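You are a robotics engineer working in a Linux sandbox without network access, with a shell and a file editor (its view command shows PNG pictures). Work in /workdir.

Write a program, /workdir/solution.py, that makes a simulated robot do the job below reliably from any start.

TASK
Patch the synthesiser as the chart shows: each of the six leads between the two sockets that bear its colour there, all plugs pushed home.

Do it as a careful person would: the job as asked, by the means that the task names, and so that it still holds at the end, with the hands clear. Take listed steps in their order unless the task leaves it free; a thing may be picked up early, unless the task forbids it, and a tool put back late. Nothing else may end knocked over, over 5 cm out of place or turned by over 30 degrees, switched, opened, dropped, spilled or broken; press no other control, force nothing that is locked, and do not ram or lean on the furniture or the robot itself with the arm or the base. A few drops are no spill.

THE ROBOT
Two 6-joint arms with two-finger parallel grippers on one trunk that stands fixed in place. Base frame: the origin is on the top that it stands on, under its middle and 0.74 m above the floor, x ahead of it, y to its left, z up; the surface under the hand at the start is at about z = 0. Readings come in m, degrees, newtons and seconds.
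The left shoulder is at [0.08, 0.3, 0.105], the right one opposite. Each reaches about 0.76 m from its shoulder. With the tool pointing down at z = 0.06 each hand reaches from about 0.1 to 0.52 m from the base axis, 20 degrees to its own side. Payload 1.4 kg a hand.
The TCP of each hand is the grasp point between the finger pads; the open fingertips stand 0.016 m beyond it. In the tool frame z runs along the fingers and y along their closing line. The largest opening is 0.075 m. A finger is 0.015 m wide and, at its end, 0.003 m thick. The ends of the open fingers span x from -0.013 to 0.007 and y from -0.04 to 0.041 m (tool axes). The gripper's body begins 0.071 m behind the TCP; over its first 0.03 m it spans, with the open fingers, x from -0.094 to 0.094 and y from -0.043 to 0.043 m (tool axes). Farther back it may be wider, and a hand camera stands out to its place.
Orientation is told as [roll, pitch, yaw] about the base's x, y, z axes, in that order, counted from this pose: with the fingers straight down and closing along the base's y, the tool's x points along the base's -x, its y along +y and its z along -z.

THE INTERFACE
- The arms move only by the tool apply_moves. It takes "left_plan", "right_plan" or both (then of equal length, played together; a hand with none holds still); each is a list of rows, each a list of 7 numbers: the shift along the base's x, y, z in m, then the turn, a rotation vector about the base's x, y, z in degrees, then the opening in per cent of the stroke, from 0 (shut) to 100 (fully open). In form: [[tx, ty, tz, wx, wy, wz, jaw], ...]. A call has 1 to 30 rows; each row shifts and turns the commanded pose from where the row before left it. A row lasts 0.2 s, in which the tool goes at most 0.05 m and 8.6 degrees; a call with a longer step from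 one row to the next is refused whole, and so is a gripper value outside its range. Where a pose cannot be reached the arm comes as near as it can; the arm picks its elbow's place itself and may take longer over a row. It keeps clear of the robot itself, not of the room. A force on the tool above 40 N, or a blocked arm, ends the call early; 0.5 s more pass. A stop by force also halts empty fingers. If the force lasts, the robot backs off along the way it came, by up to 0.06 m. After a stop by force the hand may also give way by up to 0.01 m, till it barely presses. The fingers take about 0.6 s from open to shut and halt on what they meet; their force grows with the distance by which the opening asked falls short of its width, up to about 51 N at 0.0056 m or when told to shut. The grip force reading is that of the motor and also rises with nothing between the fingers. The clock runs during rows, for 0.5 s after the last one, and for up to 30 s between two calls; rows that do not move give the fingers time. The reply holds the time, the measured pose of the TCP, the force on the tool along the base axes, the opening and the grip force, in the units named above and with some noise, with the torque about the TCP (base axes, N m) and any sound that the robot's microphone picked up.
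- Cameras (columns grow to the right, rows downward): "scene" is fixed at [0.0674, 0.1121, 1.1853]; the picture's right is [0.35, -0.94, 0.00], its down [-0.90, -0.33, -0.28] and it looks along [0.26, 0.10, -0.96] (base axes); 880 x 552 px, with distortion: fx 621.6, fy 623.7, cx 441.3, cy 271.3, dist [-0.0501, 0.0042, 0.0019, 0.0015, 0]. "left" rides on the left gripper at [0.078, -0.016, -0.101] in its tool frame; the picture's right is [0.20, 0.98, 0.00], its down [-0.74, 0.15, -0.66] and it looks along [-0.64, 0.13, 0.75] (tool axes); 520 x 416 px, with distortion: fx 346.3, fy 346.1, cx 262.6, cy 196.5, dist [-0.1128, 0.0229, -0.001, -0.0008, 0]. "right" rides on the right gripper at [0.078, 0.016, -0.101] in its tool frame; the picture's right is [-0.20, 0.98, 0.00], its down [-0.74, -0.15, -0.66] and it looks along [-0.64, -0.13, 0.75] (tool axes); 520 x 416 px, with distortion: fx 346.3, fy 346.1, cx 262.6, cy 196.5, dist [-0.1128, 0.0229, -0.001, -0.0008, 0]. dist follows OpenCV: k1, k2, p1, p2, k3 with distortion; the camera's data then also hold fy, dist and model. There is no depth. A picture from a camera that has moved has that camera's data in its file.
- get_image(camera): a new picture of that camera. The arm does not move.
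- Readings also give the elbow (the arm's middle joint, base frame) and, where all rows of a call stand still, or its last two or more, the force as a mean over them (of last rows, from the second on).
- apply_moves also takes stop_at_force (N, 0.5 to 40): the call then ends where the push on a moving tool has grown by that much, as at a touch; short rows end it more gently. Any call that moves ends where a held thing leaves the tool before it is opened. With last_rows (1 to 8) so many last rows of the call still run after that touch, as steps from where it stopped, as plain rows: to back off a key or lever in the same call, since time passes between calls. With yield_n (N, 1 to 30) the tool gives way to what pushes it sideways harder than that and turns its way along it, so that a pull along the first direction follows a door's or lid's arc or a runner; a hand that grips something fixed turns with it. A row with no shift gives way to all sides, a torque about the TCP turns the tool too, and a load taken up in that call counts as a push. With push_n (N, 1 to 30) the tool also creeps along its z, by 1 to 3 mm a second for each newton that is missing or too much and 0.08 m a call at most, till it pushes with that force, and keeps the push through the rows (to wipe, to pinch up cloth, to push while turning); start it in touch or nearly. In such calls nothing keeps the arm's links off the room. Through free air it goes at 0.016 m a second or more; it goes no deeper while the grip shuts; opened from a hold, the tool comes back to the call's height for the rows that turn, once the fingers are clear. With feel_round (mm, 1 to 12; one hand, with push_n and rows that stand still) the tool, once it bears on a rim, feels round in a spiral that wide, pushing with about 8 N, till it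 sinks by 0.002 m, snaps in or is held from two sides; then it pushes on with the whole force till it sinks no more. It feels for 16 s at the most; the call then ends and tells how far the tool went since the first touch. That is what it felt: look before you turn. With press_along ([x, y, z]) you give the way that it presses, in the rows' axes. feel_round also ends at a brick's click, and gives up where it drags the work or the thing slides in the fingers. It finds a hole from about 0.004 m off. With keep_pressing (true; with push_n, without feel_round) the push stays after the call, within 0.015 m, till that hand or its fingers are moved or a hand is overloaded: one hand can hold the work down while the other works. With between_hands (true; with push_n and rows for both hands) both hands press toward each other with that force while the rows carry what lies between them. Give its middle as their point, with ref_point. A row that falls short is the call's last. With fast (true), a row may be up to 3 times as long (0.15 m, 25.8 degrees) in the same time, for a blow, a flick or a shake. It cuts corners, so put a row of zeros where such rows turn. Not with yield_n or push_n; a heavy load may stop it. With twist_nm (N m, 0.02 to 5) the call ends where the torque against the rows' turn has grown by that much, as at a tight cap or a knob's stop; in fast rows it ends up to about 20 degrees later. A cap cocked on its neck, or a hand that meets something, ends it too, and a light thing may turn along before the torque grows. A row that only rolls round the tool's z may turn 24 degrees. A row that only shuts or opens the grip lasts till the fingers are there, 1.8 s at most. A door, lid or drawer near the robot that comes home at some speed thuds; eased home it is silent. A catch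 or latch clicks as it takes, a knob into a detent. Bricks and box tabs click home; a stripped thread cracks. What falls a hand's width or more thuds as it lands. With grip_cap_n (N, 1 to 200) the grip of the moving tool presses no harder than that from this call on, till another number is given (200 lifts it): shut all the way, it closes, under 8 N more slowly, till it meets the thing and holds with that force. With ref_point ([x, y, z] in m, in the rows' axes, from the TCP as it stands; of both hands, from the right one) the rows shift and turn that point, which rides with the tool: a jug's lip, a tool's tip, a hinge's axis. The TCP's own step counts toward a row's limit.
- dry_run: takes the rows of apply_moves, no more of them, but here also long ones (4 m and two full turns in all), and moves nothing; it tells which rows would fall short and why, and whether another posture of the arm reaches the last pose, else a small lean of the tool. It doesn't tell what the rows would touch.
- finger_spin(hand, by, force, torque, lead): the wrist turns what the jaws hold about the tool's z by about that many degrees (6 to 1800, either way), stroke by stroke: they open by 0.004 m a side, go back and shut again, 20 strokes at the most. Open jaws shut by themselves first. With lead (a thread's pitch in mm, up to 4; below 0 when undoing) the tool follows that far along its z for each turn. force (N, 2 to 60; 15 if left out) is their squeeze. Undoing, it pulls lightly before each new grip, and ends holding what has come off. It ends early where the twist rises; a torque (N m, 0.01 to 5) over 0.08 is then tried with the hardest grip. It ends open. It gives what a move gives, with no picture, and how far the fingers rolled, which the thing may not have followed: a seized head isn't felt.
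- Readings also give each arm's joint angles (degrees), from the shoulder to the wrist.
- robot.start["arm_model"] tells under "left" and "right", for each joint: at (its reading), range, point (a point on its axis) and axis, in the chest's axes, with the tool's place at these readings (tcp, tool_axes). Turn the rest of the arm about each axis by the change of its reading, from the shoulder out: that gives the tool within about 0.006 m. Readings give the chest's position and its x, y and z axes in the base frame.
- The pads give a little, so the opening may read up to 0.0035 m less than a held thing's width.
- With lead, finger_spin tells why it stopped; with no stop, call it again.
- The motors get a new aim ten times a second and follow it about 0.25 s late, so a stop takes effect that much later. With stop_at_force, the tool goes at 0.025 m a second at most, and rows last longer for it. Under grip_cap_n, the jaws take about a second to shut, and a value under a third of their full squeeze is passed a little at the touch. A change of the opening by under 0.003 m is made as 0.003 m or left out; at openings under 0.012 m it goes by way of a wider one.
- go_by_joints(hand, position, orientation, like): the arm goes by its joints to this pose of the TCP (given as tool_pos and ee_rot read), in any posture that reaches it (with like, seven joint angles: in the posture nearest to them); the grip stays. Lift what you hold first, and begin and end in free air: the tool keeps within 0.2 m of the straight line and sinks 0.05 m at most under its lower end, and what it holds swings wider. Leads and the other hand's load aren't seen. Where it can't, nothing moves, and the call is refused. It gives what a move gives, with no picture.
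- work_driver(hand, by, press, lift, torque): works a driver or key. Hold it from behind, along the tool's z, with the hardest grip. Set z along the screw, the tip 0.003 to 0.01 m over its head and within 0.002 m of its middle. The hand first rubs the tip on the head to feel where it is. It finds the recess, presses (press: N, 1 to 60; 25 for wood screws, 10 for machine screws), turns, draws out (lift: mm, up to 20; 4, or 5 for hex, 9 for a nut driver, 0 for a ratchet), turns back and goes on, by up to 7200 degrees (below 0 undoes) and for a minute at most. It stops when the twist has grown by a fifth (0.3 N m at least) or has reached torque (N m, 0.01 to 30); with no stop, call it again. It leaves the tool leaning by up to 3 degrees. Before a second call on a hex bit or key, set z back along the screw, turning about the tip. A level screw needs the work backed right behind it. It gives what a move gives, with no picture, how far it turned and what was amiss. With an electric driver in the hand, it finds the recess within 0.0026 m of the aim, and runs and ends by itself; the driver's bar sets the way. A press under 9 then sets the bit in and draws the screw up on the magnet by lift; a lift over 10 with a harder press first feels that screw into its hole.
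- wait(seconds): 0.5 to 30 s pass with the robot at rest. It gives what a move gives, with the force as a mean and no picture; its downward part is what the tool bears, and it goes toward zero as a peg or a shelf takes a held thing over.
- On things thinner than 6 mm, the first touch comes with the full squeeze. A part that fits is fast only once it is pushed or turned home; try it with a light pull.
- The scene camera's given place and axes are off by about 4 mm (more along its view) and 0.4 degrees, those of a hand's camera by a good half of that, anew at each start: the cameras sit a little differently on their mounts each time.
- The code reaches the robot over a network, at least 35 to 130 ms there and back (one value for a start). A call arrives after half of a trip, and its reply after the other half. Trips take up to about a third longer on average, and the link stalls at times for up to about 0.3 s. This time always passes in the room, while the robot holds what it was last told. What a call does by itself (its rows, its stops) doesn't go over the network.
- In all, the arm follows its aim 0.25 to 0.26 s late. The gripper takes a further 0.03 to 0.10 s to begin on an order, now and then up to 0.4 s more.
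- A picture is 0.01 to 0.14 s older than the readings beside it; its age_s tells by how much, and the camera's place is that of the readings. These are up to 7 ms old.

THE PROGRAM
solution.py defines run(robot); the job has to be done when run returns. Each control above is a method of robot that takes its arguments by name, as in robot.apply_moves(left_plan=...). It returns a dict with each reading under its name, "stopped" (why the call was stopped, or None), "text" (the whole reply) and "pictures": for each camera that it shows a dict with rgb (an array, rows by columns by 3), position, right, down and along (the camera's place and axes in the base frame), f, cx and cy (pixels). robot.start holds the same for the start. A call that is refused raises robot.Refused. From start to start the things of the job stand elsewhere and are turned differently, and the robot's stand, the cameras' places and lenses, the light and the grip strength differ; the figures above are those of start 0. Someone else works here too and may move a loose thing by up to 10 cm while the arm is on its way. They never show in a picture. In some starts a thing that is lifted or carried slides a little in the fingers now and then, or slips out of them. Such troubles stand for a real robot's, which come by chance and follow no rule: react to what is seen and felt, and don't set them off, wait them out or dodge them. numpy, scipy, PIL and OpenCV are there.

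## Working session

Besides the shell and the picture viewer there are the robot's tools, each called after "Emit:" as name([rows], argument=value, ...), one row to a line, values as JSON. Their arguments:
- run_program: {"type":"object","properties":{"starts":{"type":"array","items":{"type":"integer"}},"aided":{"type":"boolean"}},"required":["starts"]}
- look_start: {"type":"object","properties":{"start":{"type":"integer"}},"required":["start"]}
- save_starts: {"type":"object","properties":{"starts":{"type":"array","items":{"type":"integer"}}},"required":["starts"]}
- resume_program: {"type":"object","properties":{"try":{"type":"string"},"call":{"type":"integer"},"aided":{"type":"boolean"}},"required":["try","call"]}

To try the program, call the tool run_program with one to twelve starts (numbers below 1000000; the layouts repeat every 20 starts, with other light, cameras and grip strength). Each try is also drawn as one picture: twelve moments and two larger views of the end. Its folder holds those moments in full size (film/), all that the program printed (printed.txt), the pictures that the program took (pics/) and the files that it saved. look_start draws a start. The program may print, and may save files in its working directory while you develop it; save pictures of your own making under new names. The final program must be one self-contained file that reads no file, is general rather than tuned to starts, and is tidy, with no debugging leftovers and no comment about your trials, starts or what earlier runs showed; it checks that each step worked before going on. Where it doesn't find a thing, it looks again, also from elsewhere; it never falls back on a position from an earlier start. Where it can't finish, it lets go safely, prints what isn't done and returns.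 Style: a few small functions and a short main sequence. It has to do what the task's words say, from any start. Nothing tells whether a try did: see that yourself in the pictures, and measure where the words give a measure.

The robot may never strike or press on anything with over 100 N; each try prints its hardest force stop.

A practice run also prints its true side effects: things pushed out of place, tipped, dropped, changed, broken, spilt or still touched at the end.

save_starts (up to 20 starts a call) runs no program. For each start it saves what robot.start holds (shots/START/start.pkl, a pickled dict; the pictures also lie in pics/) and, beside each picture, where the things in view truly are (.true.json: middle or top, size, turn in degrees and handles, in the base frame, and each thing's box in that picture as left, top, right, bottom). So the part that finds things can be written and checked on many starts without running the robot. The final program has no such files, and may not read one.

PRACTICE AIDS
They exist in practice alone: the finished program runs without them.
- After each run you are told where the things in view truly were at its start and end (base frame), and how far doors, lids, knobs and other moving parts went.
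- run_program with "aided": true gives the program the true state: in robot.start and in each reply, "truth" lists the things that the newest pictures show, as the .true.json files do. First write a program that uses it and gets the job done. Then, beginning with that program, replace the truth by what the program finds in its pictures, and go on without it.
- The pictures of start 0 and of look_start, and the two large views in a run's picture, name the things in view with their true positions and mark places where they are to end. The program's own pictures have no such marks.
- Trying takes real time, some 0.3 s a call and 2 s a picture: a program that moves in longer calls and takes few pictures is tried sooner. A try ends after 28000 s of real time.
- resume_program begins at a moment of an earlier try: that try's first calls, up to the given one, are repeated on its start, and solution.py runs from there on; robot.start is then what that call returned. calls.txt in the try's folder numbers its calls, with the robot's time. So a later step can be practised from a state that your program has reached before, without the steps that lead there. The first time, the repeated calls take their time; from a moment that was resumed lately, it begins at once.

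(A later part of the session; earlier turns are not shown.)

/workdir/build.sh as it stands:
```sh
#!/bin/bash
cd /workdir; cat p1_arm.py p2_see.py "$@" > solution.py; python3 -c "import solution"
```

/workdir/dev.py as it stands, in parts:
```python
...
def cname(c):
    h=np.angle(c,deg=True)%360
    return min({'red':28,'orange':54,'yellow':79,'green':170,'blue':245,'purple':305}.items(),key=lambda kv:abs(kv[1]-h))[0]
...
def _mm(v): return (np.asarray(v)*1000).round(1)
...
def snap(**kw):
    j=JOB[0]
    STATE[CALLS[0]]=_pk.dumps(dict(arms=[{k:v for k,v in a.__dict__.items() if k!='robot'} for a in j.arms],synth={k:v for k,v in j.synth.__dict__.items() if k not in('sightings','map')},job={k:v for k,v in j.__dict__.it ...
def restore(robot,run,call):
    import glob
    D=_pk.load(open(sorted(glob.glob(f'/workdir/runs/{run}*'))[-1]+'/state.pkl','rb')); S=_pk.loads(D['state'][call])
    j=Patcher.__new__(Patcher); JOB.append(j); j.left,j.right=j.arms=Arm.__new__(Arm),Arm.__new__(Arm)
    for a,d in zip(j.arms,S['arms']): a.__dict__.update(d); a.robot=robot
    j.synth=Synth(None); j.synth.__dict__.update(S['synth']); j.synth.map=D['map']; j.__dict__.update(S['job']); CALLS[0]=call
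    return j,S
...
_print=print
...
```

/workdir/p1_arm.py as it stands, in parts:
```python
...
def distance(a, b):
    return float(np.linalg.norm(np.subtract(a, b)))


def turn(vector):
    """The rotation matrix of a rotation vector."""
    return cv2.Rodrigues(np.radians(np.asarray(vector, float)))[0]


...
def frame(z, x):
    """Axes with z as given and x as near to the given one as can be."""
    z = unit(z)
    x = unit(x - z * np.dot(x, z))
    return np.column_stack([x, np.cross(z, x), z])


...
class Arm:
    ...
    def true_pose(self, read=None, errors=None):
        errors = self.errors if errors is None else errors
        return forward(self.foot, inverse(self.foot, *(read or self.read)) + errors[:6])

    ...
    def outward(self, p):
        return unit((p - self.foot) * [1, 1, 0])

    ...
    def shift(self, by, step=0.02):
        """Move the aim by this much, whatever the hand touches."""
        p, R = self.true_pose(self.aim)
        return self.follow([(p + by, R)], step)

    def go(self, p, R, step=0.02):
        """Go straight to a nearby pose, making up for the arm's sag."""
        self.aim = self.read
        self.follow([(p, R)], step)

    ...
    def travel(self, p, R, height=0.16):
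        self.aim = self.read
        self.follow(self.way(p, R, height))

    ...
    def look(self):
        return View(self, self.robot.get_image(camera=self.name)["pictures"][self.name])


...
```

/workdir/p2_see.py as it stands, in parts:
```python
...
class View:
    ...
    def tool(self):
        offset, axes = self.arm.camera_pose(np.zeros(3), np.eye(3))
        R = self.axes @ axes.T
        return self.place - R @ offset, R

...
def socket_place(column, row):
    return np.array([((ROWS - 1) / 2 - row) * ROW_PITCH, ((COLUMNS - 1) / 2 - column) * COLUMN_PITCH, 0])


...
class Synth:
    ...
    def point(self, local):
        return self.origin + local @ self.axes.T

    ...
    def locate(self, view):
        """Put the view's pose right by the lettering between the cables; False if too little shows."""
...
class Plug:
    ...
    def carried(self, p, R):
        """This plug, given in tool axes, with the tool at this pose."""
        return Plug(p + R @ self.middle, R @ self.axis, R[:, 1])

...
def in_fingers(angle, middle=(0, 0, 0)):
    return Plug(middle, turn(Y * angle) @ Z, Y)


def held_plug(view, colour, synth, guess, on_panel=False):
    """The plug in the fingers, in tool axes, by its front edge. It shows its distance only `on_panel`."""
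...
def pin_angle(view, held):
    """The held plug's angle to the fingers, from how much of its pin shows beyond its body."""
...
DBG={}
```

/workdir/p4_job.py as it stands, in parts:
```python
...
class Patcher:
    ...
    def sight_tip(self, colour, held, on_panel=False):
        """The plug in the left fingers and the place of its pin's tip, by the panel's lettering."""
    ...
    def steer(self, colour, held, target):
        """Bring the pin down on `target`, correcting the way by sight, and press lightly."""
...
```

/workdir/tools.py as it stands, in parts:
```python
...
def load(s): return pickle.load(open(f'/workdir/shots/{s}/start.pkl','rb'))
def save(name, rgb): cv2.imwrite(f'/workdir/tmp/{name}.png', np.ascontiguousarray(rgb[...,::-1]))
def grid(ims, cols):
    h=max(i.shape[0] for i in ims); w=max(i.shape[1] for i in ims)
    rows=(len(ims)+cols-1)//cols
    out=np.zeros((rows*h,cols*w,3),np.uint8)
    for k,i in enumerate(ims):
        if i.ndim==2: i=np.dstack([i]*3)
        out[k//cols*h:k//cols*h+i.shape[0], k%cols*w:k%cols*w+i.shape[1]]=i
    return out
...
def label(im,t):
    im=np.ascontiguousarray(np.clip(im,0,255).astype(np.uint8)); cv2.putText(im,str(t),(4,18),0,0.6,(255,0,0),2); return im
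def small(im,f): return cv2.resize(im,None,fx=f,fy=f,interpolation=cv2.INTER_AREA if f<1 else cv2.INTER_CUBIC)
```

```bash
cd /workdir && cat p3_plan.py p4_job.py
```

```text
# Plans. A plug is best pushed home at UPRIGHT to the fingers; pressed to a wall it stops at WALL_SLANT.
UPRIGHT, WALL_SLANT = 20, 26
OPEN, HOVER, TETHER, GRIP_BACK = 0.026, 0.04, 0.25, 0.005
WORK_ANGLES = (20, 30, 40, 50, 55, 60, 65, 70, 75, -20, -30, -40, -45, -50, -55, -60)
CARRY_ANGLES = (60, 75, 90, 105, 120, 135, -45, -60, -75, -90, -105, -120)
WALL_SPOTS = ([(np.array([x, side * CASE[1, 1], 0]), side * Y) for x in (-0.04, 0, 0.04) for side in (1, -1)]
              + [(np.array([CASE[0, 0], y, 0]), -X) for y in (-0.092, -0.046, 0, 0.046, 0.092)])


def fixtures(synth):
    """Points on the case, its knobs and plugs, the chart and the pole between the arms."""
    top = np.array([[x, y, 0] for x in np.linspace(*CASE[:, 0], 18) for y in np.linspace(*CASE[:, 1], 31)])
    rim = top[(top[:, :2] == CASE[:, None]).any((0, 2))]
    knobs = [ring(KNOB_TOP, 0, 0.012) + socket_place(column, 0) * Y + KNOB_X * X for column in range(COLUMNS)]
    plugs = [ring(z, 0, radius) + socket_place(*socket) for socket in synth.plugged
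             for z, radius in ((0.012, 0.007), (0.024, 0.007), (0.04, 0.003))]
    chart = [CHART_FOOT + CHART_UP * up + Y * y for up in np.arange(0, 0.3, 0.03) for y in np.arange(-0.22, 0.23, 0.04)]
    pole = [ring(z, 0, 0.06) for z in np.arange(0.01, 0.4, 0.04)]
    return np.concatenate([synth.point(np.concatenate([rim, rim - 0.025 * Z, *knobs, *plugs, chart])), *pole])


def clearance(synth, things, p, R, opening):
    """How far the gripper stays off these points and, but for its fingertips, off the ground."""
    x, y, z = ((things - p) @ R).T
    back, front, thickness = (np.interp(-z, -FINGER[:, 0, 2], a) for a in (*FINGER[:, :, 0].T, FINGER[:, 0, 1]))
    solids = ([back - x, x - front, abs(y) - opening / 2 - thickness, z - 0.004, -0.085 - z],
              [-0.094 - x, x - 0.02, abs(y) - 0.043, z + 0.068, -0.2 - z],
              [-x, x - 0.1, abs(y) - 0.04, z + 0.1, -0.15 - z])
    outline = p + np.concatenate([BODY, finger_points(opening)[:, 1:].reshape(-1, 3)]) @ R.T
    return min(*(np.max(sides, axis=0).min() for sides in solids), (outline[:, 2] - synth.ground(outline)).min())


def risk(arm, synth, things, poses, opening):
    """0 for poses well in reach and clear of things, more near the limits, infinite beyond them."""
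    slack = min(arm.slack(*pose) for pose in poses)
    gap = min(clearance(synth, things, *pose, opening) for pose in poses) if slack > 2 else 0
    if gap < 0.002:
        return np.inf
    return max(0, 1 - slack / 8) + 2 * max(0, 1 - gap / 0.012)


def grip_axes(axis, angle, lean=0):
    """The tool's axes for a grip from above at this angle to a plug."""
    down = turn(axis * lean) @ unit(axis * axis[2] - Z)
    return frame(axis * np.cos(np.radians(angle)) + down * abs(np.sin(np.radians(angle))), np.sign(angle) * axis)


def grips(arm, synth, things, plug, angles):
    """The ways to take this plug as (cost, angle, lean), best first."""
    found = []
    for angle, lean in itertools.product(angles, (0, -12, 12, -24, 24)):
        R = grip_axes(plug.axis, angle, lean)
        poses = [(plug.middle - R[:, 2] * back, R) for back in (0, HOVER)]
        effort = abs(angle - UPRIGHT) / 40 if angles is WORK_ANGLES else abs(abs(angle) - 90) / 60
        found.append((risk(arm, synth, things, poses, OPEN) + effort + (lean / 20) ** 2, angle, lean))
    return sorted(grip for grip in found if grip[0] < np.inf)


def pivot_path(synth, angle, spot, normal, slant, lean):
    """Poses that press the pin on a wall and roll the hand round the plug; the wrist gives way by the third item."""
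    side, down = np.sign(angle - UPRIGHT), turn(normal * lean) @ -Z
    reach, drop = 0.031 * np.sin(np.radians(slant)), 0.033 - 0.031 * np.cos(np.radians(slant))
    first, last = slant - side * angle, WALL_SLANT - side * UPRIGHT
    steps = [(reach + 0.015, drop, 0, 0), (reach - 0.012, drop, 0, 0.012), (-0.008, 0.006, 0, 0.015)]
    steps += [(-0.012, 0.006 - 0.005 * share, share, 0.018) for share in (0.25, 0.5, 0.75, 1)]
    path = []
    for out, under, share, give in steps:
        tilt = np.radians(first + (last - first) * share)
        R = frame(down * np.cos(tilt) - normal * np.sin(tilt), -side * normal)
        path.append((synth.point(spot + normal * out + down * under), synth.axes @ R, synth.axes @ normal * give))
    return path


def best_pivot(arm, synth, angle, anchor, tethered):
    """The best path to a wall, near the lead's other end, and that wall's normal."""
    things, plans = fixtures(synth), []
    things = things[things[:, 2] > PANEL_Z + 0.005]
    for (spot, normal), slant, lean in itertools.product(WALL_SPOTS, (40, 48, 56), (0, -12, 12, -24, 24)):
        way = distance(synth.point(spot)[:2], anchor[:2])
        path = pivot_path(synth, angle, spot, normal, slant, lean)
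        if not (tethered and way > TETHER) and all(arm.slack(p, R) > 2 for p, R, _ in path):
            cost = risk(arm, synth, things, [(p + give, R) for p, R, give in path[::2]], 2 * PLUG_HALF)
            plans.append((cost + 6 * way + (lean / 24) ** 2 + (slant - 40) / 30, path, synth.axes @ normal))
    cost, path, normal = min(plans, key=lambda plan: plan[0], default=(np.inf, None, None))
    if cost == np.inf:
        raise Trouble("no wall is in reach to stand the plug up")
    return [(p, R) for p, R, _ in path], normal


def push_axes(arm, synth, held, socket):
    """The tool's axes that hold the plug square over this socket."""
    things, target, plans = fixtures(synth), synth.socket(socket), []
    for swing in range(-60, 61, 15):
        R = frame(-synth.axes[:, 2], turn(Z * swing) @ -arm.outward(target)) @ turn(-Y * held.angle())
        poses = [(target + Z * z - R @ held.tip, R) for z in (-0.014, 0.015)]
        plans.append((risk(arm, synth, things, poses, 0.022) + (swing / 60) ** 2, R))
    cost, R = min(plans, key=lambda plan: plan[0])
    if cost == np.inf:
        raise Trouble("the socket is out of reach with the plug held so")
    return R


def laying_places(arm, synth):
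    """Poses in front of and beside the synthesiser where this arm takes a plug well, with their costs."""
    things, places = fixtures(synth), []
    for x, y, angle in itertools.product((-0.14, -0.11), (-0.24, -0.19, -0.14, -0.07, 0.07, 0.2), range(0, 360, 30)):
        middle = synth.point(np.array([x, y, 0])) * [1, 1, 0] + Z * (BOARD_Z + PLUG_HALF)
        costs = []
        for swing in (0, -20, 20):
            R = grip_axes(heading(angle + swing), 65 if (heading(angle) @ arm.outward(middle)) < 0.3 else -50)
            costs.append(risk(arm, synth, things, [(middle - R[:, 2] * back, R) for back in (0, HOVER)], OPEN))
        if costs[0] < np.inf:
            places.append((np.mean(np.minimum(costs, 4)), Plug(middle, heading(angle))))
    return places


def best_ferry(arms, synth, things, plug, anchor):
    """How to move a plug to where the first arm takes it well: (cost, arm, angle, lean, pose to let go at)."""
    plans, places = [], laying_places(arms[0], synth)
    for arm in arms:
        for cost, angle, lean in grips(arm, synth, things, plug, CARRY_ANGLES)[:8]:
            for place_cost, place in places:
                if anchor is not None and distance(anchor, place.middle) > TETHER:
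                    continue
                R = grip_axes(place.axis, angle)
                total = (cost + place_cost + 4 * distance(plug.middle, place.middle) + 0.6 * distance(plug.axis, place.axis)
                         + risk(arm, synth, things, [(place.middle + Z * z, R) for z in (0, HOVER)], OPEN))
                plans.append((total, arm, angle, lean, (place.middle, R)))
    return min(plans, key=lambda plan: plan[0], default=(np.inf,))


# Where the cameras go to see the grid and the chart, from the grid's middle, and the wrist's roll there.
GRID_VIEWS = {"left": [((-0.06, 0.05, 0.33), 100), ((-0.05, 0.1, 0.22), 100), ((-0.1, -0.02, 0.22), 50),
                       ((-0.13, 0.03, 0.2), None), ((-0.1, 0.08, 0.22), -50), ((-0.04, -0.08, 0.22), -100),
                       ((-0.05, 0.04, 0.26), -100), ((-0.1, 0, 0.35), -100), ((-0.1, 0, 0.3), 60)],
              "right": [((-0.05, -0.17, 0.3), 100), ((-0.1, -0.16, 0.22), 50), ((0, -0.22, 0.2), None),
                        ((-0.02, -0.17, 0.22), -50), ((-0.08, -0.16, 0.27), -100), ((-0.12, -0.1, 0.3), 100),
                        ((-0.05, -0.12, 0.3), -100)]}
CHART_VIEWS = [((-0.14, 0.02, 0.27), None), ((-0.16, 0.05, 0.33), None), ((-0.12, 0.1, 0.3), 60), ((-0.12, -0.06, 0.3), -60)]


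class Patcher:
    """Both arms at work on the synthesiser."""

    def __init__(self, robot):
        self.left, self.right = self.arms = Arm(robot, "left"), Arm(robot, "right")
        self.synth = Synth(np.array([0.33, 0.19, PANEL_Z]))
        self.last_seen = {}              # colour: where its loose end is thought to be

    def rest(self, arm):
        side = np.sign(arm.foot[1])
        p = np.array([0.22, 0.45 * side, 0.22])
        if distance(arm.true_pose()[0], p) > 0.05:
            arm.travel(p, turn(Z * 45 * side) @ turn(-Y * 30) @ TOOL_DOWN)

    def use(self, arm):
        self.rest(self.right if arm is self.left else self.left)

    def look_at(self, arm, target, eye, roll=None):
        self.use(arm)
        things = fixtures(self.synth)
        for lift in np.arange(0, 0.2, 0.03):
            p, R = arm.view_pose(eye + Z * lift, target, roll)
            if p[2] > self.synth.ground(p) + 0.07 and clearance(self.synth, things, p, R, STROKE) > 0.025:
                break
        arm.travel(p, R)
        return arm.look()

    def survey(self, arm, wanted):
        """Calibrate this arm on the socket grid."""
        synth = self.synth
        for eye, roll in GRID_VIEWS[arm.name] * 2:
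            view = self.look_at(arm, synth.origin - Y * 0.03 * (arm is self.right), synth.origin + eye, roll)
            sighting = sight_grid(view, synth.origin, not synth.sightings)
            if sighting:
                if not synth.sightings:
                    synth.origin = np.r_[(view.place - sighting[0])[:2], PANEL_Z]
                synth.sightings.append((view, sighting))
                synth.calibrate(self.arms)
                wanted -= 1
                if not wanted:
                    return
        raise Trouble(f"the {arm.name} camera did not find the sockets")

    def chart(self):
        synth, tints = self.synth, {}
        for eye, roll in CHART_VIEWS * 2:
            view = self.look_at(self.left, synth.point(CHART_FOOT + CHART_UP * 0.205), synth.origin + eye, roll)
            tints.update(chart_tints(view, synth))
            leads = pair_up(tints)
            if leads:
                synth.colours = list(leads)
                return leads
        raise Trouble("the chart could not be read")

    def find(self, colour):
        """A view from above and the loose plugs of this colour in it."""
        synth = self.synth
        spots = [np.array([0.43, -0.2, 0]), np.array([0.43, -0.42, 0])]
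        spots += [synth.point(np.array([x, y, -PANEL_Z])) for x, y in
                  ((-0.05, 0.27), (-0.08, -0.25), (-0.1, 0), (0.05, 0), (0.08, -0.25), (0.08, 0.27))]
        spots += [np.array([0.25, -0.3, 0]), np.array([0.58, -0.3, 0])]
        hint = self.last_seen.get(colour)
        if hint is not None:
            spots = [hint] + sorted(spots, key=lambda spot: distance(spot, hint))
        for way, spot in itertools.product((1, -1), spots):
            arm = self.left if distance(spot[:2], self.left.foot[:2]) < 0.5 and spot[1] > -0.15 else self.right
            roll = 100 * way * np.sign(arm.joints(*arm.true_pose())[5])
            view = self.look_at(arm, spot, spot * [1, 1, 0] + Z * 0.35, roll)
            self.remember(view)
            plugs = loose_plugs(view, colour, synth)
            if plugs:
                return view, plugs
        raise Trouble("no loose plug of this lead was found")

    def remember(self, view):
        """Note where the leads lie that are still to be plugged."""
        for colour in set(self.synth.colours) - set(self.synth.plugged.values()) - set(self.last_seen):
            plugs = loose_plugs(view, colour, self.synth)
            if plugs:
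                self.last_seen[colour] = np.mean([plug.middle for plug in plugs], axis=0)

    def measure(self, first, colour, plug):
        """The plug's pose, with its height and slope, from a second view at a slant."""
        arm, synth = first.arm, self.synth

        def worth(side):
            eye = arm.camera_pose(*arm.view_pose(plug.middle + side * 0.17 + Z * 0.21, plug.middle))[0]
            ray = unit(eye - plug.middle)
            line = plug.middle + np.outer(np.arange(0.005, 0.1, 0.005), ray)
            hidden = (synth.ground(line - 0.01 * side) > line[:, 2] - 0.01).any() and plug.middle[2] < PANEL_Z
            return min(distance(ray, unit(first.place - plug.middle)), 0.6) - 0.4 * abs(ray @ plug.axis) - hidden

        side = max((turn(Z * swing) @ -arm.outward(plug.middle) for swing in (0, -45, 45, -90, 90)), key=worth)
        second = self.look_at(arm, plug.middle, plug.middle + side * 0.17 + Z * 0.21)
        better, match = fit_loose_plug([first, second], colour, synth, plug)
        return better if match > 0.5 else plug

    def take(self, arm, colour, plug, angle, lean):
        """Grip and lift a plug; gives its pose in the fingers."""
        self.use(arm)
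        R = grip_axes(plug.axis, angle, lean)
        arm.grip(OPEN)
        arm.travel(plug.middle - R[:, 2] * HOVER, R)
        plug, match = refit_close(arm.look(), colour, self.synth, plug)
        if match < 0.4:
            raise Trouble("the plug is not where it was seen")
        R = grip_axes(plug.axis, angle, lean)
        arm.go(plug.middle - R[:, 2] * 0.014, R)
        arm.go(plug.middle - Z * 0.002, R, 0.008)
        arm.grip(0)
        arm.shift(Z * 0.025)
        if not 0.009 < arm.width < 0.013:
            raise Trouble(f"the fingers closed to {arm.width} m, not on a plug")
        held, match = held_plug(arm.look(), colour, self.synth, in_fingers(angle))
        if match < 0.4:
            raise Trouble("the plug is not in the fingers")
        return held

    def release(self, arm):
        arm.grip(OPEN - 0.004)
        p, R = arm.true_pose()
        arm.aim = arm.read
        arm.follow([arm.leaning(p + (Z - R[:, 2]) * rise / 2, R) for rise in (0.02, 0.04)], 0.02)

    def fetch(self, colour, anchor):
        """Get a loose plug of this lead into the left hand, moving it nearer first if need be."""
        synth = self.synth
        for _ in range(4):
            view, plugs = self.find(colour)
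            things = fixtures(synth)
            plugs.sort(key=lambda plug: (min(grips(self.left, synth, things, plug, WORK_ANGLES), default=(9,))[0],
                                         distance(plug.middle, self.left.foot)))
            plug = self.measure(view, colour, plugs[0])
            things = np.concatenate([things] + [other.parts()[0] for other in plugs[1:]])
            self.last_seen[colour] = plugs[-1].middle
            ways = grips(self.left, synth, things, plug, WORK_ANGLES)
            if ways and ways[0][0] < 3:
                return self.take(self.left, colour, plug, *ways[0][1:])
            cost, *plan = best_ferry(self.arms, synth, things, plug, anchor)
            if cost == np.inf and ways:
                return self.take(self.left, colour, plug, *ways[0][1:])
            if cost == np.inf:
                raise Trouble("neither hand can get at the plug")
            arm, angle, lean, (p, R) = plan
            self.take(arm, colour, plug, angle, lean)
            arm.travel(p + Z * 0.02, R, 0.1)
            arm.go(p, R, 0.008)
            self.release(arm)
            self.last_seen[colour] = p
        raise Trouble("the plug does not stay where it is laid")

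    def stand_up(self, colour, held, anchor):
        """Turn the plug in the left fingers till it is nearly in line with them."""
        arm = self.left
        for _ in range(3):
            if abs(held.angle() - UPRIGHT) < 8:
                return held
            path, normal = best_pivot(arm, self.synth, held, arm.true_pose()[0] if anchor is None else anchor, anchor is not None)
            arm.travel(*path[0])
            arm.go(*path[0])
            arm.grip(0, 3)
            arm.follow(path[1:], 0.004)
            arm.grip(0)
            arm.shift(normal * 0.04)
            held, match = held_plug(arm.look(), colour, self.synth, in_fingers(UPRIGHT, held.middle))
            if match < 0.4:
                raise Trouble("the plug is not in the fingers")
        raise Trouble("the plug does not turn in the fingers")

    def sight_tip(self, colour, held, on_panel=False):
        """The plug in the left fingers and the place of its pin's tip, by the panel's lettering."""
        view = self.left.look()
        self.synth.locate(view)
        held, match = held_plug(view, colour, self.synth, held, on_panel)
        if match < 0.4:
            raise Trouble("the plug is not in the fingers")
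        return held, held.carried(*view.tool()).tip

    def steer(self, colour, held, target):
        """Bring the pin down on `target`, correcting the way by sight, and press lightly."""
        arm = self.left
        for height in (0.004, 0.002):
            held, tip = self.sight_tip(colour, held)
            if distance(tip[:2], target[:2]) < 0.0007 and tip[2] < target[2] + 0.005:
                break
            arm.shift(target + Z * height - tip)
        else:
            held, tip = self.sight_tip(colour, held)
        arm.shift(target - Z * 0.007 - tip, 0.003)
        return held

    def push_home(self, colour, held, socket):
        arm, synth = self.left, self.synth
        target, R = synth.socket(socket), push_axes(arm, synth, held, socket)
        beside = target + R[:, 1] * 0.011
        arm.travel(beside + Z * 0.015 - R @ held.tip, R)
        arm.go(beside + Z * 0.012 - R @ held.tip, R)
        held, tip = self.sight_tip(colour, held)
        arm.shift(beside - Z * 0.008 - tip, 0.005)
        held, tip = self.sight_tip(colour, held, on_panel=True)
        for offset in (0, 0, -0.0015, 0.0015, -0.003, 0.003):
            R = push_axes(arm, synth, held, socket)
            aim = target + unit(R[:, 0] * [1, 1, 0]) * offset
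            arm.shift(Z * 0.015)
            arm.go(aim + Z * 0.008 - R @ held.tip, R)
            held = self.steer(colour, held, aim)
            pressed, tip = self.sight_tip(colour, held)
            if tip[2] < target[2] - 0.002:
                for _ in range(7):
                    if "snap" in arm.shift(-Z * 0.004, 0.002):
                        arm.shift(-Z * 0.001)
                        arm.shift(Z * (arm.read[0][2] - arm.aim[0][2] + 0.002))
                        return
                raise Trouble("the plug did not snap in")
            held, tip = self.sight_tip(colour, held, on_panel=True)
        raise Trouble("the pin did not find the socket")

    def set_down(self):
        """Let go of whatever a hand holds, just above the board."""
        for arm in self.arms:
            if arm.opening == 0 and arm.width > 0.003:
                p, R = arm.true_pose()
                arm.aim = arm.read
                arm.follow([arm.leaning(p + Z * 0.03, R)])
                spot = min((self.synth.point(np.array([-0.12, y, BOARD_Z - PANEL_Z + 0.03])) for y in (-0.2, -0.1, 0, 0.1, 0.2)),
                           key=lambda spot: distance(spot, p))
                arm.travel(*arm.leaning(spot, frame(-Z, -arm.outward(spot))))
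            if arm.opening < OPEN + 0.001:
                self.release(arm)

    def plug_in(self, colour, socket):
        synth = self.synth
        anchor = next((synth.socket(other) for other, c in synth.plugged.items() if c == colour), None)
        for _ in range(5):
            try:
                held = self.stand_up(colour, self.fetch(colour, anchor), anchor)
                self.push_home(colour, held, socket)
                synth.plugged[socket] = colour
                self.release(self.left)
                return True
            except Trouble as trouble:
                print(f"Socket {socket}: {trouble}.")
                self.set_down()
        return False


def run(robot):
    job = Patcher(robot)
    job.survey(job.left, 7)
    job.synth.learn_panel(job.arms[:1])
    leads = job.chart()
    job.survey(job.right, 5)
    job.synth.learn_panel(job.arms)
    for colour, sockets in sorted(leads.items(), key=lambda lead: np.sum(lead[1], axis=0)[0]):
        job.find(colour)
        for socket in sorted(sockets, key=lambda socket: distance(job.synth.socket(socket), job.last_seen[colour])):
            job.plug_in(colour, socket)
    for arm in job.arms:
        job.rest(arm)
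```

```bash
cd /workdir && cat dev.py x3.py only.py v.py off.py tools.py
```

```text
# ---- development hooks (never part of the final file)
import pickle as _pk, time as _tm, sys as _sys, traceback as _tb
np.set_printoptions(precision=4,suppress=True,linewidth=200)
FORCE={}; LOG=[]; EV=[]; JOB=[]; CALLS=[0]; T0=_tm.time(); SIMT=[0]
def cname(c):
    h=np.angle(c,deg=True)%360
    return min({'red':28,'orange':54,'yellow':79,'green':170,'blue':245,'purple':305}.items(),key=lambda kv:abs(kv[1]-h))[0]
def ev(*a): EV.append(f"{SIMT[0]:.0f}/{_tm.time()-T0:.0f} c{CALLS[0]} v{len(LOG)-1} "+' '.join(str(x) for x in a))
class _Robot:
    def __init__(s,r): s.r=r; s.start=r.start; s.Refused=r.Refused
    def __getattr__(s,n):
        f=getattr(s.r,n)
        def g(**k):
            if _tm.time()-T0>MAXT[0]: raise Abort()
            CALLS[0]+=1; r=f(**k); SIMT[0]=r.get('time',SIMT[0]); s.last=r
            if n=='apply_moves':
                FORCE.update({a:r[a+'_ft_force'] for a in ('left','right')})
                x=[l for l in r['text'].split('\n') if not l.startswith(('left_','right_','chest','time')) and 'allow a turn' not in l and l.strip()]
                if x or r['stopped']: ev('  !',r['stopped'],str(x)[:200])
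            return r
        return g
def _devlook(self):
    r=self.robot.get_image(camera=self.name); pic=r['pictures'][self.name]
    v=View(self,pic); v.truth=r.get('truth'); v.n=len(LOG)
    f=_sys._getframe(1); tag=f.f_code.co_name+'<'+f.f_back.f_code.co_name
    s=JOB[0].synth
    LOG.append(dict(cam=self.name,pic={**pic,'rgb':cv2.imencode('.png',pic['rgb'])[1]},width=self.width,errors=self.errors.copy(),white=self.white.copy(),truth=v.truth,tag=tag,mount=self.mount,foot=self.foot,plugged=dict(s.plugged),call=CALLS[0],force=FORCE.get(self.name)))
    return v
Arm.look=_devlook
def _mm(v): return (np.asarray(v)*1000).round(1)
def _pl(p): return f"{_mm(p.middle).round()} h{bearing(p.axis):.0f} d{-np.degrees(np.arcsin(p.axis[2])):.0f}"
def _wrap(name,fmt,obj=None):
    f=getattr(obj,name) if obj else globals()[name]
    def g(*a,**k):
        r=f(*a,**k); t=fmt(r,*a,**k)
        if t: ev(name,t)
        return r
    if obj: setattr(obj,name,g)
    else: globals()[name]=g
def _held(r,view,colour,synth,guess,on_panel=False):
    LOG[view.n].update(colour=colour,guess=(guess.middle,guess.angle()),held=(r[0].middle,r[0].angle()),on_panel=on_panel,pose=(view.place,view.axes),located=getattr(view,'located',None))
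    p=r[0].carried(*view.tool()); loc=synth.local(p.tip); so=min(SOCKETS,key=lambda s:distance(socket_place(*s),loc))
    tr=[t for t in view.truth or [] if t['name']==cname(colour)+' plug']
    tr=min(tr,key=lambda t:distance(t['centre'],p.middle)) if tr else None
    return (f"T{tr['tilt']}/{tr['yaw']:.0f}/z{tr['centre'][2]*1000:.0f} " if tr else '')+f"{cname(colour)} {_mm(r[0].middle)} a{r[0].angle():.0f} m{r[1]:.2f}"+(f" tip{so}{_mm(loc-socket_place(*so))} tilt{np.degrees(np.arccos(-p.axis@synth.axes[:,2])):.0f}{'' if view.located else ' NOLOC'} F{LOG[view.n]['force'][2]}"+(' PANEL' if on_panel else '') if hasattr(view,'located') else '')
_wrap('held_plug',_held)
_wrap('pin_angle',lambda r,*a:f"{r if r is None else round(r)} s{DBG['least']:.0f} c{DBG['cl']:.1f}")
_wrap('locate',lambda r,s,v:setattr(v,'located',r),Synth)
_wrap('loose_plugs',lambda r,v,c,s:r and cname(c)+' '+'; '.join(map(_pl,r)))
_wrap('fit_loose_plug',lambda r,vs,c,s,g:len(vs)>1 and _pl(r[0])+f' m{r[1]:.2f}')
_wrap('refit_close',lambda r,*a:_pl(r[0])+f' m{r[1]:.2f}')
_wrap('pair_up',lambda r,*a:str(r and {cname(c):s for c,s in r.items()}))
_wrap('best_pivot',lambda r,arm,s,*a:f"{_mm(s.local(r[0][-1][0])).round()} n{r[1].round()}")
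_wrap('best_ferry',lambda r,*a:f"{r[0]:.1f}"+(f" {r[1].name} a{r[2]} l{r[3]} to {_mm(r[4][0]).round()}" if len(r)>1 else ''))
_wrap('take',lambda r,s,arm,c,p,a,l:f"{arm.name} a{a} l{l} w{arm.width}",Patcher)
_wrap('plug_in',lambda r,s,c,so:f"===== {cname(c)} {so} {r} real {_tm.time()-T0:.0f}",Patcher)
STATE={}; MAXT=[1500]; MAXTROUBLE=[4]
def snap(**kw):
    j=JOB[0]
    STATE[CALLS[0]]=_pk.dumps(dict(arms=[{k:v for k,v in a.__dict__.items() if k!='robot'} for a in j.arms],synth={k:v for k,v in j.synth.__dict__.items() if k not in('sightings','map')},job={k:v for k,v in j.__dict__.items() if k not in('left','right','arms','synth')},**kw))
def restore(robot,run,call):
    import glob
    D=_pk.load(open(sorted(glob.glob(f'/workdir/runs/{run}*'))[-1]+'/state.pkl','rb')); S=_pk.loads(D['state'][call])
    j=Patcher.__new__(Patcher); JOB.append(j); j.left,j.right=j.arms=Arm.__new__(Arm),Arm.__new__(Arm)
    for a,d in zip(j.arms,S['arms']): a.__dict__.update(d); a.robot=robot
    j.synth=Synth(None); j.synth.__dict__.update(S['synth']); j.synth.map=D['map']; j.__dict__.update(S['job']); CALLS[0]=call
    return j,S
_take=Patcher.take
def _t(s,arm,c,*a):
    h=_take(s,arm,c,*a); arm.send([np.zeros(6)]) if 0 else 0; snap(colour=c,held=(h.middle,h.angle())); return h
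Patcher.take=_t
_plug=Patcher.plug_in
def _p(s,c,so):
    snap(colour=c,socket=so); ev('----- start',cname(c),so); return _plug(s,c,so)
Patcher.plug_in=_p
_init=Patcher.__init__
def _i(s,r): _init(s,r); JOB.append(s)
Patcher.__init__=_i
_print=print
def print(*a):
    ev('PRINT',*a); _print(f'[{SIMT[0]:.0f}s v{len(LOG)-1}]',*a); MAXTROUBLE[0]-=1
    if MAXTROUBLE[0]==0: raise Abort()
class Abort(BaseException): pass
_run=run
def run(robot):
    try: _run(_Robot(robot))
    except Abort: _print('ABORT')
    except Exception: _print(_tb.format_exc()[-500:])
    finally:
        j=JOB[0]; s=j.synth
        _pk.dump(dict(log=LOG,origin=s.origin,axes=s.axes,map=getattr(s,'map',None),colours=s.colours,errors={a.name:a.errors for a in j.arms},white={a.name:a.white for a in j.arms}),open('log.pkl','wb'))
        _pk.dump(dict(state=STATE,map=getattr(s,'map',None)),open('state.pkl','wb'))
        open('ev.txt','w').write('\n'.join(EV)+'\n')
        _print('plugged',len(s.plugged),'views',len(LOG),'calls',CALLS[0],'real',round(_tm.time()-T0))
def tt(view,colour):
    P,R=view.tool(); T=[t for t in view.truth if t['name']==cname(colour)+' plug' and distance(t['centre'],P)<0.05]
    return (T[0]['tilt'],T[0]['centre'],round(np.degrees(np.arctan2(R[2,0],-R[2,2])),1)) if T else None
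def _run(robot):
    job,S=restore(robot,'019',33); arm=job.left; colour=S['colour']; held=in_fingers(S['held'][1],S['held'][0]); s=job.synth
    path,n=best_pivot(arm,s,held.angle(),arm.true_pose()[0],False)
    arm.travel(*path[0]); arm.go(*path[0])
    def show(tag):
        p,R=arm.true_pose(); pa,Ra=arm.true_pose(arm.aim); r=robot.last
        _print(tag,'pads',_mm(s.local(p)),'defl',_mm(p-pa),'zeta',round(np.degrees(np.arcsin(-R[:,2]@n)),1),'F',r['left_ft_force'])
    arm.grip(0,1)
    for k,pose in enumerate(path[1:]):
        arm.follow([pose],0.004)
        if k in(1,5): show(k)
    arm.grip(0); arm.shift(n*0.035)
    for k in range(3):
        arm.shift(n*0.012); v=arm.look(); h,m=held_plug(v,colour,s,in_fingers(22)); _print(_mm(h.middle),m,pin_angle(v,h),DBG['least'],DBG['cl'],tt(v,colour))
    arm.shift(Z*0.02); snap(colour=colour,held=(h.middle,22)); _print(CALLS[0])
def _run(robot):
    job = Patcher(robot)
    job.survey(job.left, 7)
    job.synth.learn_panel(job.arms[:1])
    leads = job.chart()
    for colour, sockets in sorted(leads.items(), key=lambda lead: -np.sum(lead[1], axis=0)[0]):
        if cname(colour) not in ONLY: continue
        job.last_seen[colour]=job.synth.point(np.array([-0.08,-0.22 if cname(colour)=='orange' else 0.27,-PANEL_Z]))
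        for socket in sorted(sockets, key=lambda socket: distance(job.synth.socket(socket), job.last_seen[colour])):
            job.plug_in(colour, socket)
    job.rest(job.left)
import sys
from off import *
# v.py run idx,idx,a-b cols scale [crop x0,y0,x1,y1]
D=T.devlog(*[int(a) if i else a for i,a in enumerate(sys.argv[1].split(":"))]); idx=[]
for w in sys.argv[2].split(','):
    a=w.split('-'); idx+=range(int(a[0]),int(a[-1])+1)
ims=[]; f=float(sys.argv[4])
for i in idx:
    e=D['log'][i]; v=mkview(e); ps=[]
    if 'held' in e:
        v.place,v.axes=e['pose']; ps=[in_fingers(e['held'][1],e['held'][0]).carried(*v.tool())]
    im=draw(v,ps if f>1 else [],f=f)
    if len(sys.argv)>5:
        c=[int(int(x)*f) for x in sys.argv[5].split(',')]; im=im[c[1]:c[3],c[0]:c[2]]
    ims.append(T.label(im,i))
T.save('s',T.grid(ims,int(sys.argv[3])))
import time,sys
exec(open('/workdir/p1_arm.py').read()); exec(open('/workdir/p2_see.py').read())
import tools as T
np.set_printoptions(precision=4,suppress=True,linewidth=200)
def mkview(e,D=None):
    a=Arm.__new__(Arm); a.name=e['cam']; a.foot=e['foot']; a.mount=e['mount']; a.width=e['width']
    a.errors=D['errors'][a.name] if D else e['errors']; a.white=D['white'][a.name] if D else e['white']
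    v=View(a,e['pic']); v.truth=e['truth']; return v
def mksynth(D):
    s=Synth(D['origin']); s.axes=D['axes']; s.map=D['map']; s.colours=list(D.get('colours',[])); return s
def cname(c):
    h=np.angle(c,deg=True)%360
    return min({'red':25,'orange':52,'yellow':78,'green':170,'blue':245,'purple':305}.items(),key=lambda kv:abs(kv[1]-h))[0]
def draw(view,plugs,im=None,f=1):
    im=np.clip(255*(np.clip(view.rgb,0,255)/255)**0.7,0,255).astype(np.uint8) if im is None else im
    if f!=1: im=T.small(im,f)
    for p in plugs:
        for part in p.parts():
            h=cv2.convexHull((((view.pixels(part)+0.5)*f-0.5)*16).astype(np.int32)); cv2.polylines(im,[h],True,(255,255,255),1,cv2.LINE_AA,4)
        cv2.circle(im,tuple(((view.pixels(p.tip)+0.5)*f-0.5).astype(int).tolist()),2,(255,0,255),-1)
    return im
COL={n:complex(m*np.exp(1j*np.radians(h))) for n,h,m in (('red',32,.47),('orange',56,.43),('yellow',80,.39),('green',165,.32),('blue',-108,.38),('purple',-62,.27))}
import pickle, json, numpy as np, cv2
def load(s): return pickle.load(open(f'/workdir/shots/{s}/start.pkl','rb'))
def save(name, rgb): cv2.imwrite(f'/workdir/tmp/{name}.png', np.ascontiguousarray(rgb[...,::-1]))
def grid(ims, cols):
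    h=max(i.shape[0] for i in ims); w=max(i.shape[1] for i in ims)
    rows=(len(ims)+cols-1)//cols
    out=np.zeros((rows*h,cols*w,3),np.uint8)
    for k,i in enumerate(ims):
        if i.ndim==2: i=np.dstack([i]*3)
        out[k//cols*h:k//cols*h+i.shape[0], k%cols*w:k%cols*w+i.shape[1]]=i
    return out
def rd(path): return cv2.imread(path)[...,::-1].copy()
def sheet(paths, cols, name, scale=1.0):
    ims=[]
    for p in paths:
        im=rd(p)
        if scale!=1: im=cv2.resize(im,None,fx=scale,fy=scale,interpolation=cv2.INTER_AREA if scale<1 else cv2.INTER_CUBIC)
        cv2.putText(im,p.split('/')[-1][:-4],(4,16),0,0.55,(255,0,0),2); ims.append(im)
    save(name,grid(ims,cols))
import glob
def runlog(n,k=-1): return pickle.load(open(sorted(glob.glob(f'/workdir/runs/{n}*'))[k]+'/log.pkl','rb'))
def Kmat(c): return np.array([[c['f'],0,c['cx']],[0,c.get('fy',c['f']),c['cy']],[0,0,1]])
def proj(c,P):
    R=np.array([c['right'],c['down'],c['along']]); P=np.array(P,float); sh=P.shape
    return cv2.projectPoints((P.reshape(-1,3)-c['position'])@R.T,np.zeros(3),np.zeros(3),Kmat(c),np.array(c.get('dist',np.zeros(5)),float))[0].reshape(sh[:-1]+(2,))
def plane(c,o,u,v,ur,vr,res):
    U,V=np.meshgrid(np.arange(*ur,res),np.arange(*vr,res))
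    m=proj(c,o+U[...,None]*u+V[...,None]*v).astype(np.float32)
    return cv2.remap(c['rgb'],m[...,0],m[...,1],cv2.INTER_CUBIC)
def devlog(n,k=-1):
    D=pickle.load(open(sorted(glob.glob(f'/workdir/runs/{n}*'))[k]+'/log.pkl','rb'))
    for e in D['log']: e['pic']['rgb']=cv2.imdecode(e['pic']['rgb'],1)
    return D
def label(im,t):
    im=np.ascontiguousarray(np.clip(im,0,255).astype(np.uint8)); cv2.putText(im,str(t),(4,18),0,0.6,(255,0,0),2); return im
def small(im,f): return cv2.resize(im,None,fx=f,fy=f,interpolation=cv2.INTER_AREA if f<1 else cv2.INTER_CUBIC)
```

```bash
cd /workdir && cat runs/021_start3/ev.txt | tail -20; cat runs/021_start3/printed.txt; python3 v.py 021 0-2 3 2.5 200,40,350,280
```

```text
0/1 c33 v-1 best_pivot [-40. 138.  -1.] n[ 0.  1. -0.]
87/36 c46 v0 held_plug T31/180/z50 green [-3.3 -0.8 -2.1] a22 m0.81
87/36 c46 v0 pin_angle None s-1 c0.8
88/39 c48 v1 held_plug T31/180/z50 green [-3.3 -0.8 -2.2] a22 m0.81
88/39 c48 v1 pin_angle None s-1 c0.9
89/41 c50 v2 held_plug T32/180/z50 green [-3.4 -0.7 -2.2] a22 m0.81
89/41 c50 v2 pin_angle None s-2 c0.9
1 pads [-39.6 162.1  -7.6] defl [ 0.5 20.1 -1.7] zeta -24.7 F [-1.3, 6.4, -3.1]
5 pads [-40.4 156.3  -5.6] defl [-0.3 18.3 -4.6] zeta 1.2 F [-1.1, 3.5, -1.0]
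[-3.3 -0.8 -2.1] 0.81383365 None -1.3555584 0.815151 (31, [0.28, 0.333, 0.05], np.float64(5.1))
[-3.3 -0.8 -2.2] 0.80811554 None -1.053888 0.90958333 (31, [0.279, 0.345, 0.05], np.float64(5.2))
[-3.4 -0.7 -2.2] 0.8078716 None -1.7130152 0.8567604 (32, [0.279, 0.356, 0.05], np.float64(5.3))
51
plugged 0 views 3 calls 51 real 43
```

View /workdir/tmp/s.png

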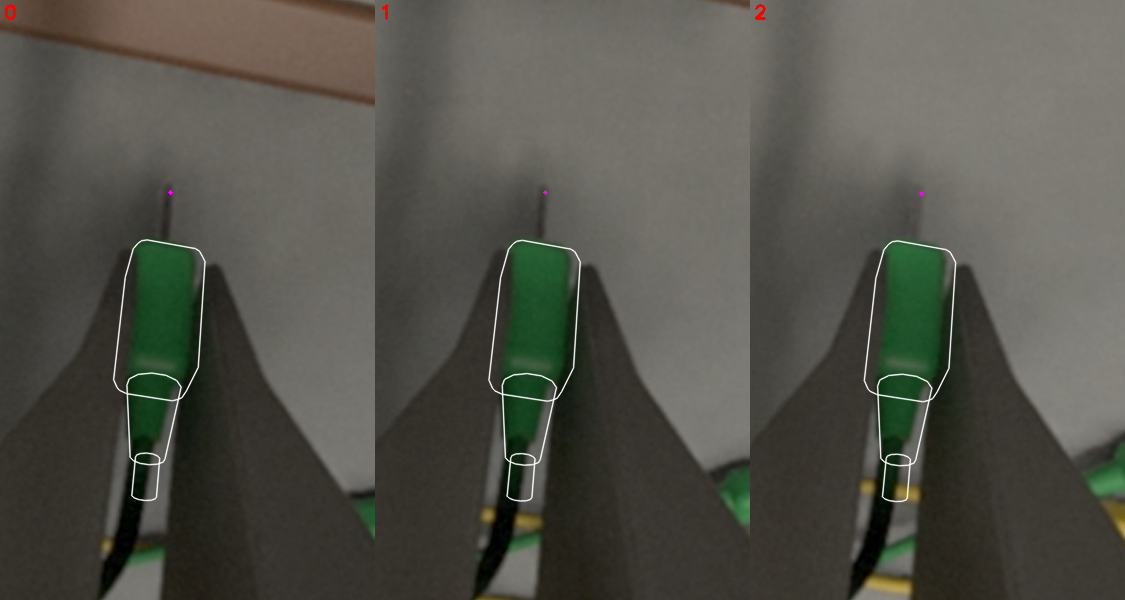

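```bash
cd /workdir && ls shots | tr '\n' ' '; python3 -c "
import tools as T,numpy as np
ims=[]
for s in list(range(100,120)):
    d=T.load(s); ims.append(T.label(T.small(d['pictures']['left']['rgb'],0.6),s))
T.save('s',T.grid(ims,5))"
```

```text
0 1 10 100 101 102 103 104 105 106 107 108 109 11 110 111 112 113 114 115 116 117 118 119 12 13 14 15 16 17 18 19 2 3 4 5 6 7 8 9 
```

View /workdir/tmp/s.png

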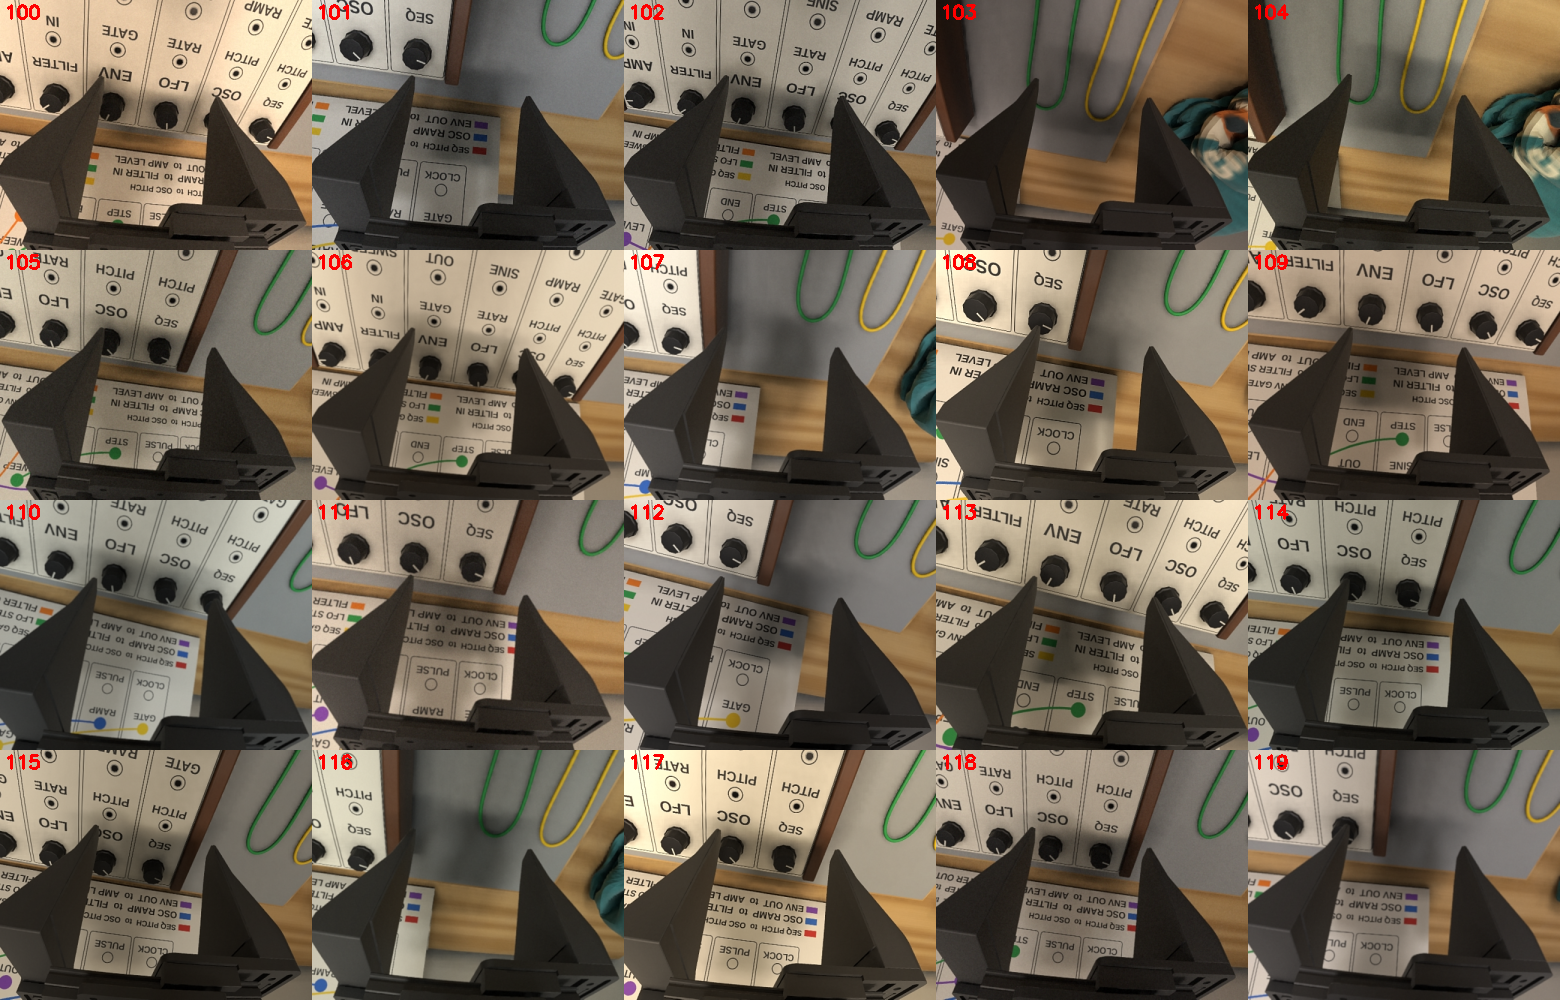

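```bash
cd /workdir && cat > x4.py <<'EOF'
def tt(view,colour):
    P,R=view.tool(); T=[t for t in view.truth if t['name']==cname(colour)+' plug' and distance(t['centre'],P)<0.05]
    return (T[0]['tilt'],T[0]['yaw'],T[0]['centre'],round(np.degrees(np.arctan2(R[2,0],-R[2,2])),1)) if T else None
def _run(robot):
    job,S=restore(robot,'021',51); arm=job.left; colour=S['colour']; s=job.synth
    held=in_fingers(26,S['held'][0])
    def axes(target,angle,swing=0):
        return frame(-Z, turn(Z*swing)@-arm.outward(target)) @ turn(-Y*angle)
    for local,sw in (((-0.02,0.144,0.012),None),((-0.08,-0.02,-0.012),None),((-0.08,-0.02,-0.022),None),((-0.09,-0.02,-0.012),None)):
        t=s.point(np.array(local)); R=frame(-Z,-s.axes[:,0])@turn(-Y*26)
        try:
            if distance(arm.true_pose()[0],t)>0.06: arm.travel(t-R@held.tip,R,0.12)
            arm.go(t-R@held.tip,R)
        except Trouble as e: _print(e); continue
        v=arm.look(); h,m=held_plug(v,colour,s,held); _print(_mm(h.middle),round(m,2),pin_angle(v,h),DBG['least'],DBG['cl'],tt(v,colour))
    socket=(2,2); target=s.socket(socket); R=axes(target,26)
    beside = target + R[:, 1] * 0.011
    arm.travel(beside + Z * 0.015 - R @ held.tip, R,0.11)
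    arm.go(beside + Z * 0.012 - R @ held.tip, R)
    held, tip = job.sight_tip(colour, held)
    arm.shift(beside - Z * 0.008 - tip, 0.005)
    held, tip = job.sight_tip(colour, held, on_panel=True)
    arm.shift(Z*0.015); snap(colour=colour,held=(held.middle,26)); _print('snap',CALLS[0])
    for err in (0,-8,8):
        R=axes(target,26+err)
        arm.go(target + Z * 0.008 - R @ held.tip, R)
        held=job.steer(colour,held,target)
        v=arm.look(); s.locate(v); h,m=held_plug(v,colour,s,held); tip=h.carried(*v.tool()).tip
        _print('err',err,'tip',_mm(s.local(tip)-socket_place(*socket)),tt(v,colour),robot.last['left_ft_force'])
        if tip[2]<target[2]-0.002:
            for k in range(6):
                t=arm.shift(-Z*0.004,0.002); _print('  ',k,_mm(arm.read[0]),robot.last['left_ft_force'],'snap' in t)
                if 'snap' in t: break
            v=arm.look(); s.locate(v); h,m=held_plug(v,colour,s,held); _print('  after',_mm(h.middle),tt(v,colour))
        arm.aim=arm.read; arm.shift(Z*0.04,0.005); _print('  out',_mm(arm.read[0]),robot.last['left_ft_force'])
        held, tip = job.sight_tip(colour, held)
EOF
./build.sh p3_plan.py p4_job.py dev.py x4.py
```

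```text
(no output)
```

Emit:
resume_program(try="021_start3", call=51, aided=true)

```text
start 3: the program ran to its end; ended at 117 s after 22 calls; force stops 0; side effects: patch lead green b is still touched; patch lead green is still touched; picture: runs/022_start3/film.png
truly, at the start (base frame, m): red lead middle [0.469, -0.249, 0.003]; red plug middle [0.36, -0.244, 0.006], turned 97.0 degrees; red plug middle [0.364, -0.279, 0.006], turned 97.0 degrees; yellow lead middle [0.31, 0.45, 0.012]; yellow plug middle [0.203, 0.467, 0.015], turned 90.0 degrees; yellow plug middle [0.203, 0.433, 0.015], turned 90.0 degrees; blue lead middle [0.499, -0.32, 0.003]; blue plug middle [0.391, -0.316, 0.006], turned 97.0 degrees; blue plug middle [0.395, -0.351, 0.006], turned 97.0 degrees; green lead middle [0.31, 0.38, 0.012]; green plug middle [0.203, 0.397, 0.015], turned 90.0 degrees; purple lead middle [0.511, -0.45, 0.003]; purple plug middle [0.419, -0.392, 0.006], turned 67.0 degrees; purple plug middle [0.406, -0.425, 0.006], turned 67.0 degrees; orange lead middle [0.31, -0.08, 0.012]; orange plug middle [0.203, -0.063, 0.015], turned 90.0 degrees
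truly, at the end (base frame, m): red lead middle [0.469, -0.249, 0.003]; red plug middle [0.36, -0.244, 0.006], turned 97.0 degrees; red plug middle [0.364, -0.279, 0.006], turned 97.0 degrees; yellow lead middle [0.31, 0.45, 0.012]; yellow plug middle [0.203, 0.432, 0.015], turned 90.0 degrees; blue lead middle [0.499, -0.32, 0.003]; blue plug middle [0.391, -0.316, 0.006], turned 97.0 degrees; blue plug middle [0.395, -0.351, 0.006], turned 97.0 degrees; green lead middle [0.327, 0.229, 0.083]; green plug middle [0.247, 0.347, 0.024], turned 21.0 degrees; green plug middle [0.281, 0.163, 0.083], turned 58.0 degrees; purple lead middle [0.511, -0.45, 0.003]; purple plug middle [0.419, -0.392, 0.006], turned 67.0 degrees; purple plug middle [0.406, -0.425, 0.006], turned 67.0 degrees; orange lead middle [0.31, -0.08, 0.012]; orange plug middle [0.203, -0.063, 0.015], turned 90.0 degrees
[-3.4 -0.6 -2.2] 0.77 40.866260370093066 6.7975554 1.9172729 (1, 90.0, [0.304, 0.284, 0.09], np.float64(-25.7))
[-3.4 -0.7 -2.2] 0.78 28.61839686682661 24.835285 0.8706366 (0, 90.0, [0.245, 0.121, 0.067], np.float64(-26.3))
[-3.4 -0.7 -2.2] 0.79 28.62620994468312 24.046099 0.8237602 (1, 90.0, [0.244, 0.121, 0.056], np.float64(-25.7))
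[-3.5 -0.6 -2.3] 0.78 28.60037247429237 28.932184 1.1657954 (1, 91.0, [0.235, 0.121, 0.062], np.float64(-25.2))
snap 67
Traceback (most recent call last):
  File "solution.py", line 1242, in run
    try: _run(_Robot(robot))
         ~~~~^^^^^^^^^^^^^^^
  File "solution.py", line 1279, in _run
    _print('err',err,'tip',_mm(s.local(tip)-socket_place(*socket)),tt(v,colour),robot.last['left_ft_force'])
                                                                                ~~~~~~~~~~^^^^^^^^^^^^^^^^^
KeyError: 'left_ft_force'

plugged 0 views 9 calls 73 real 94
```

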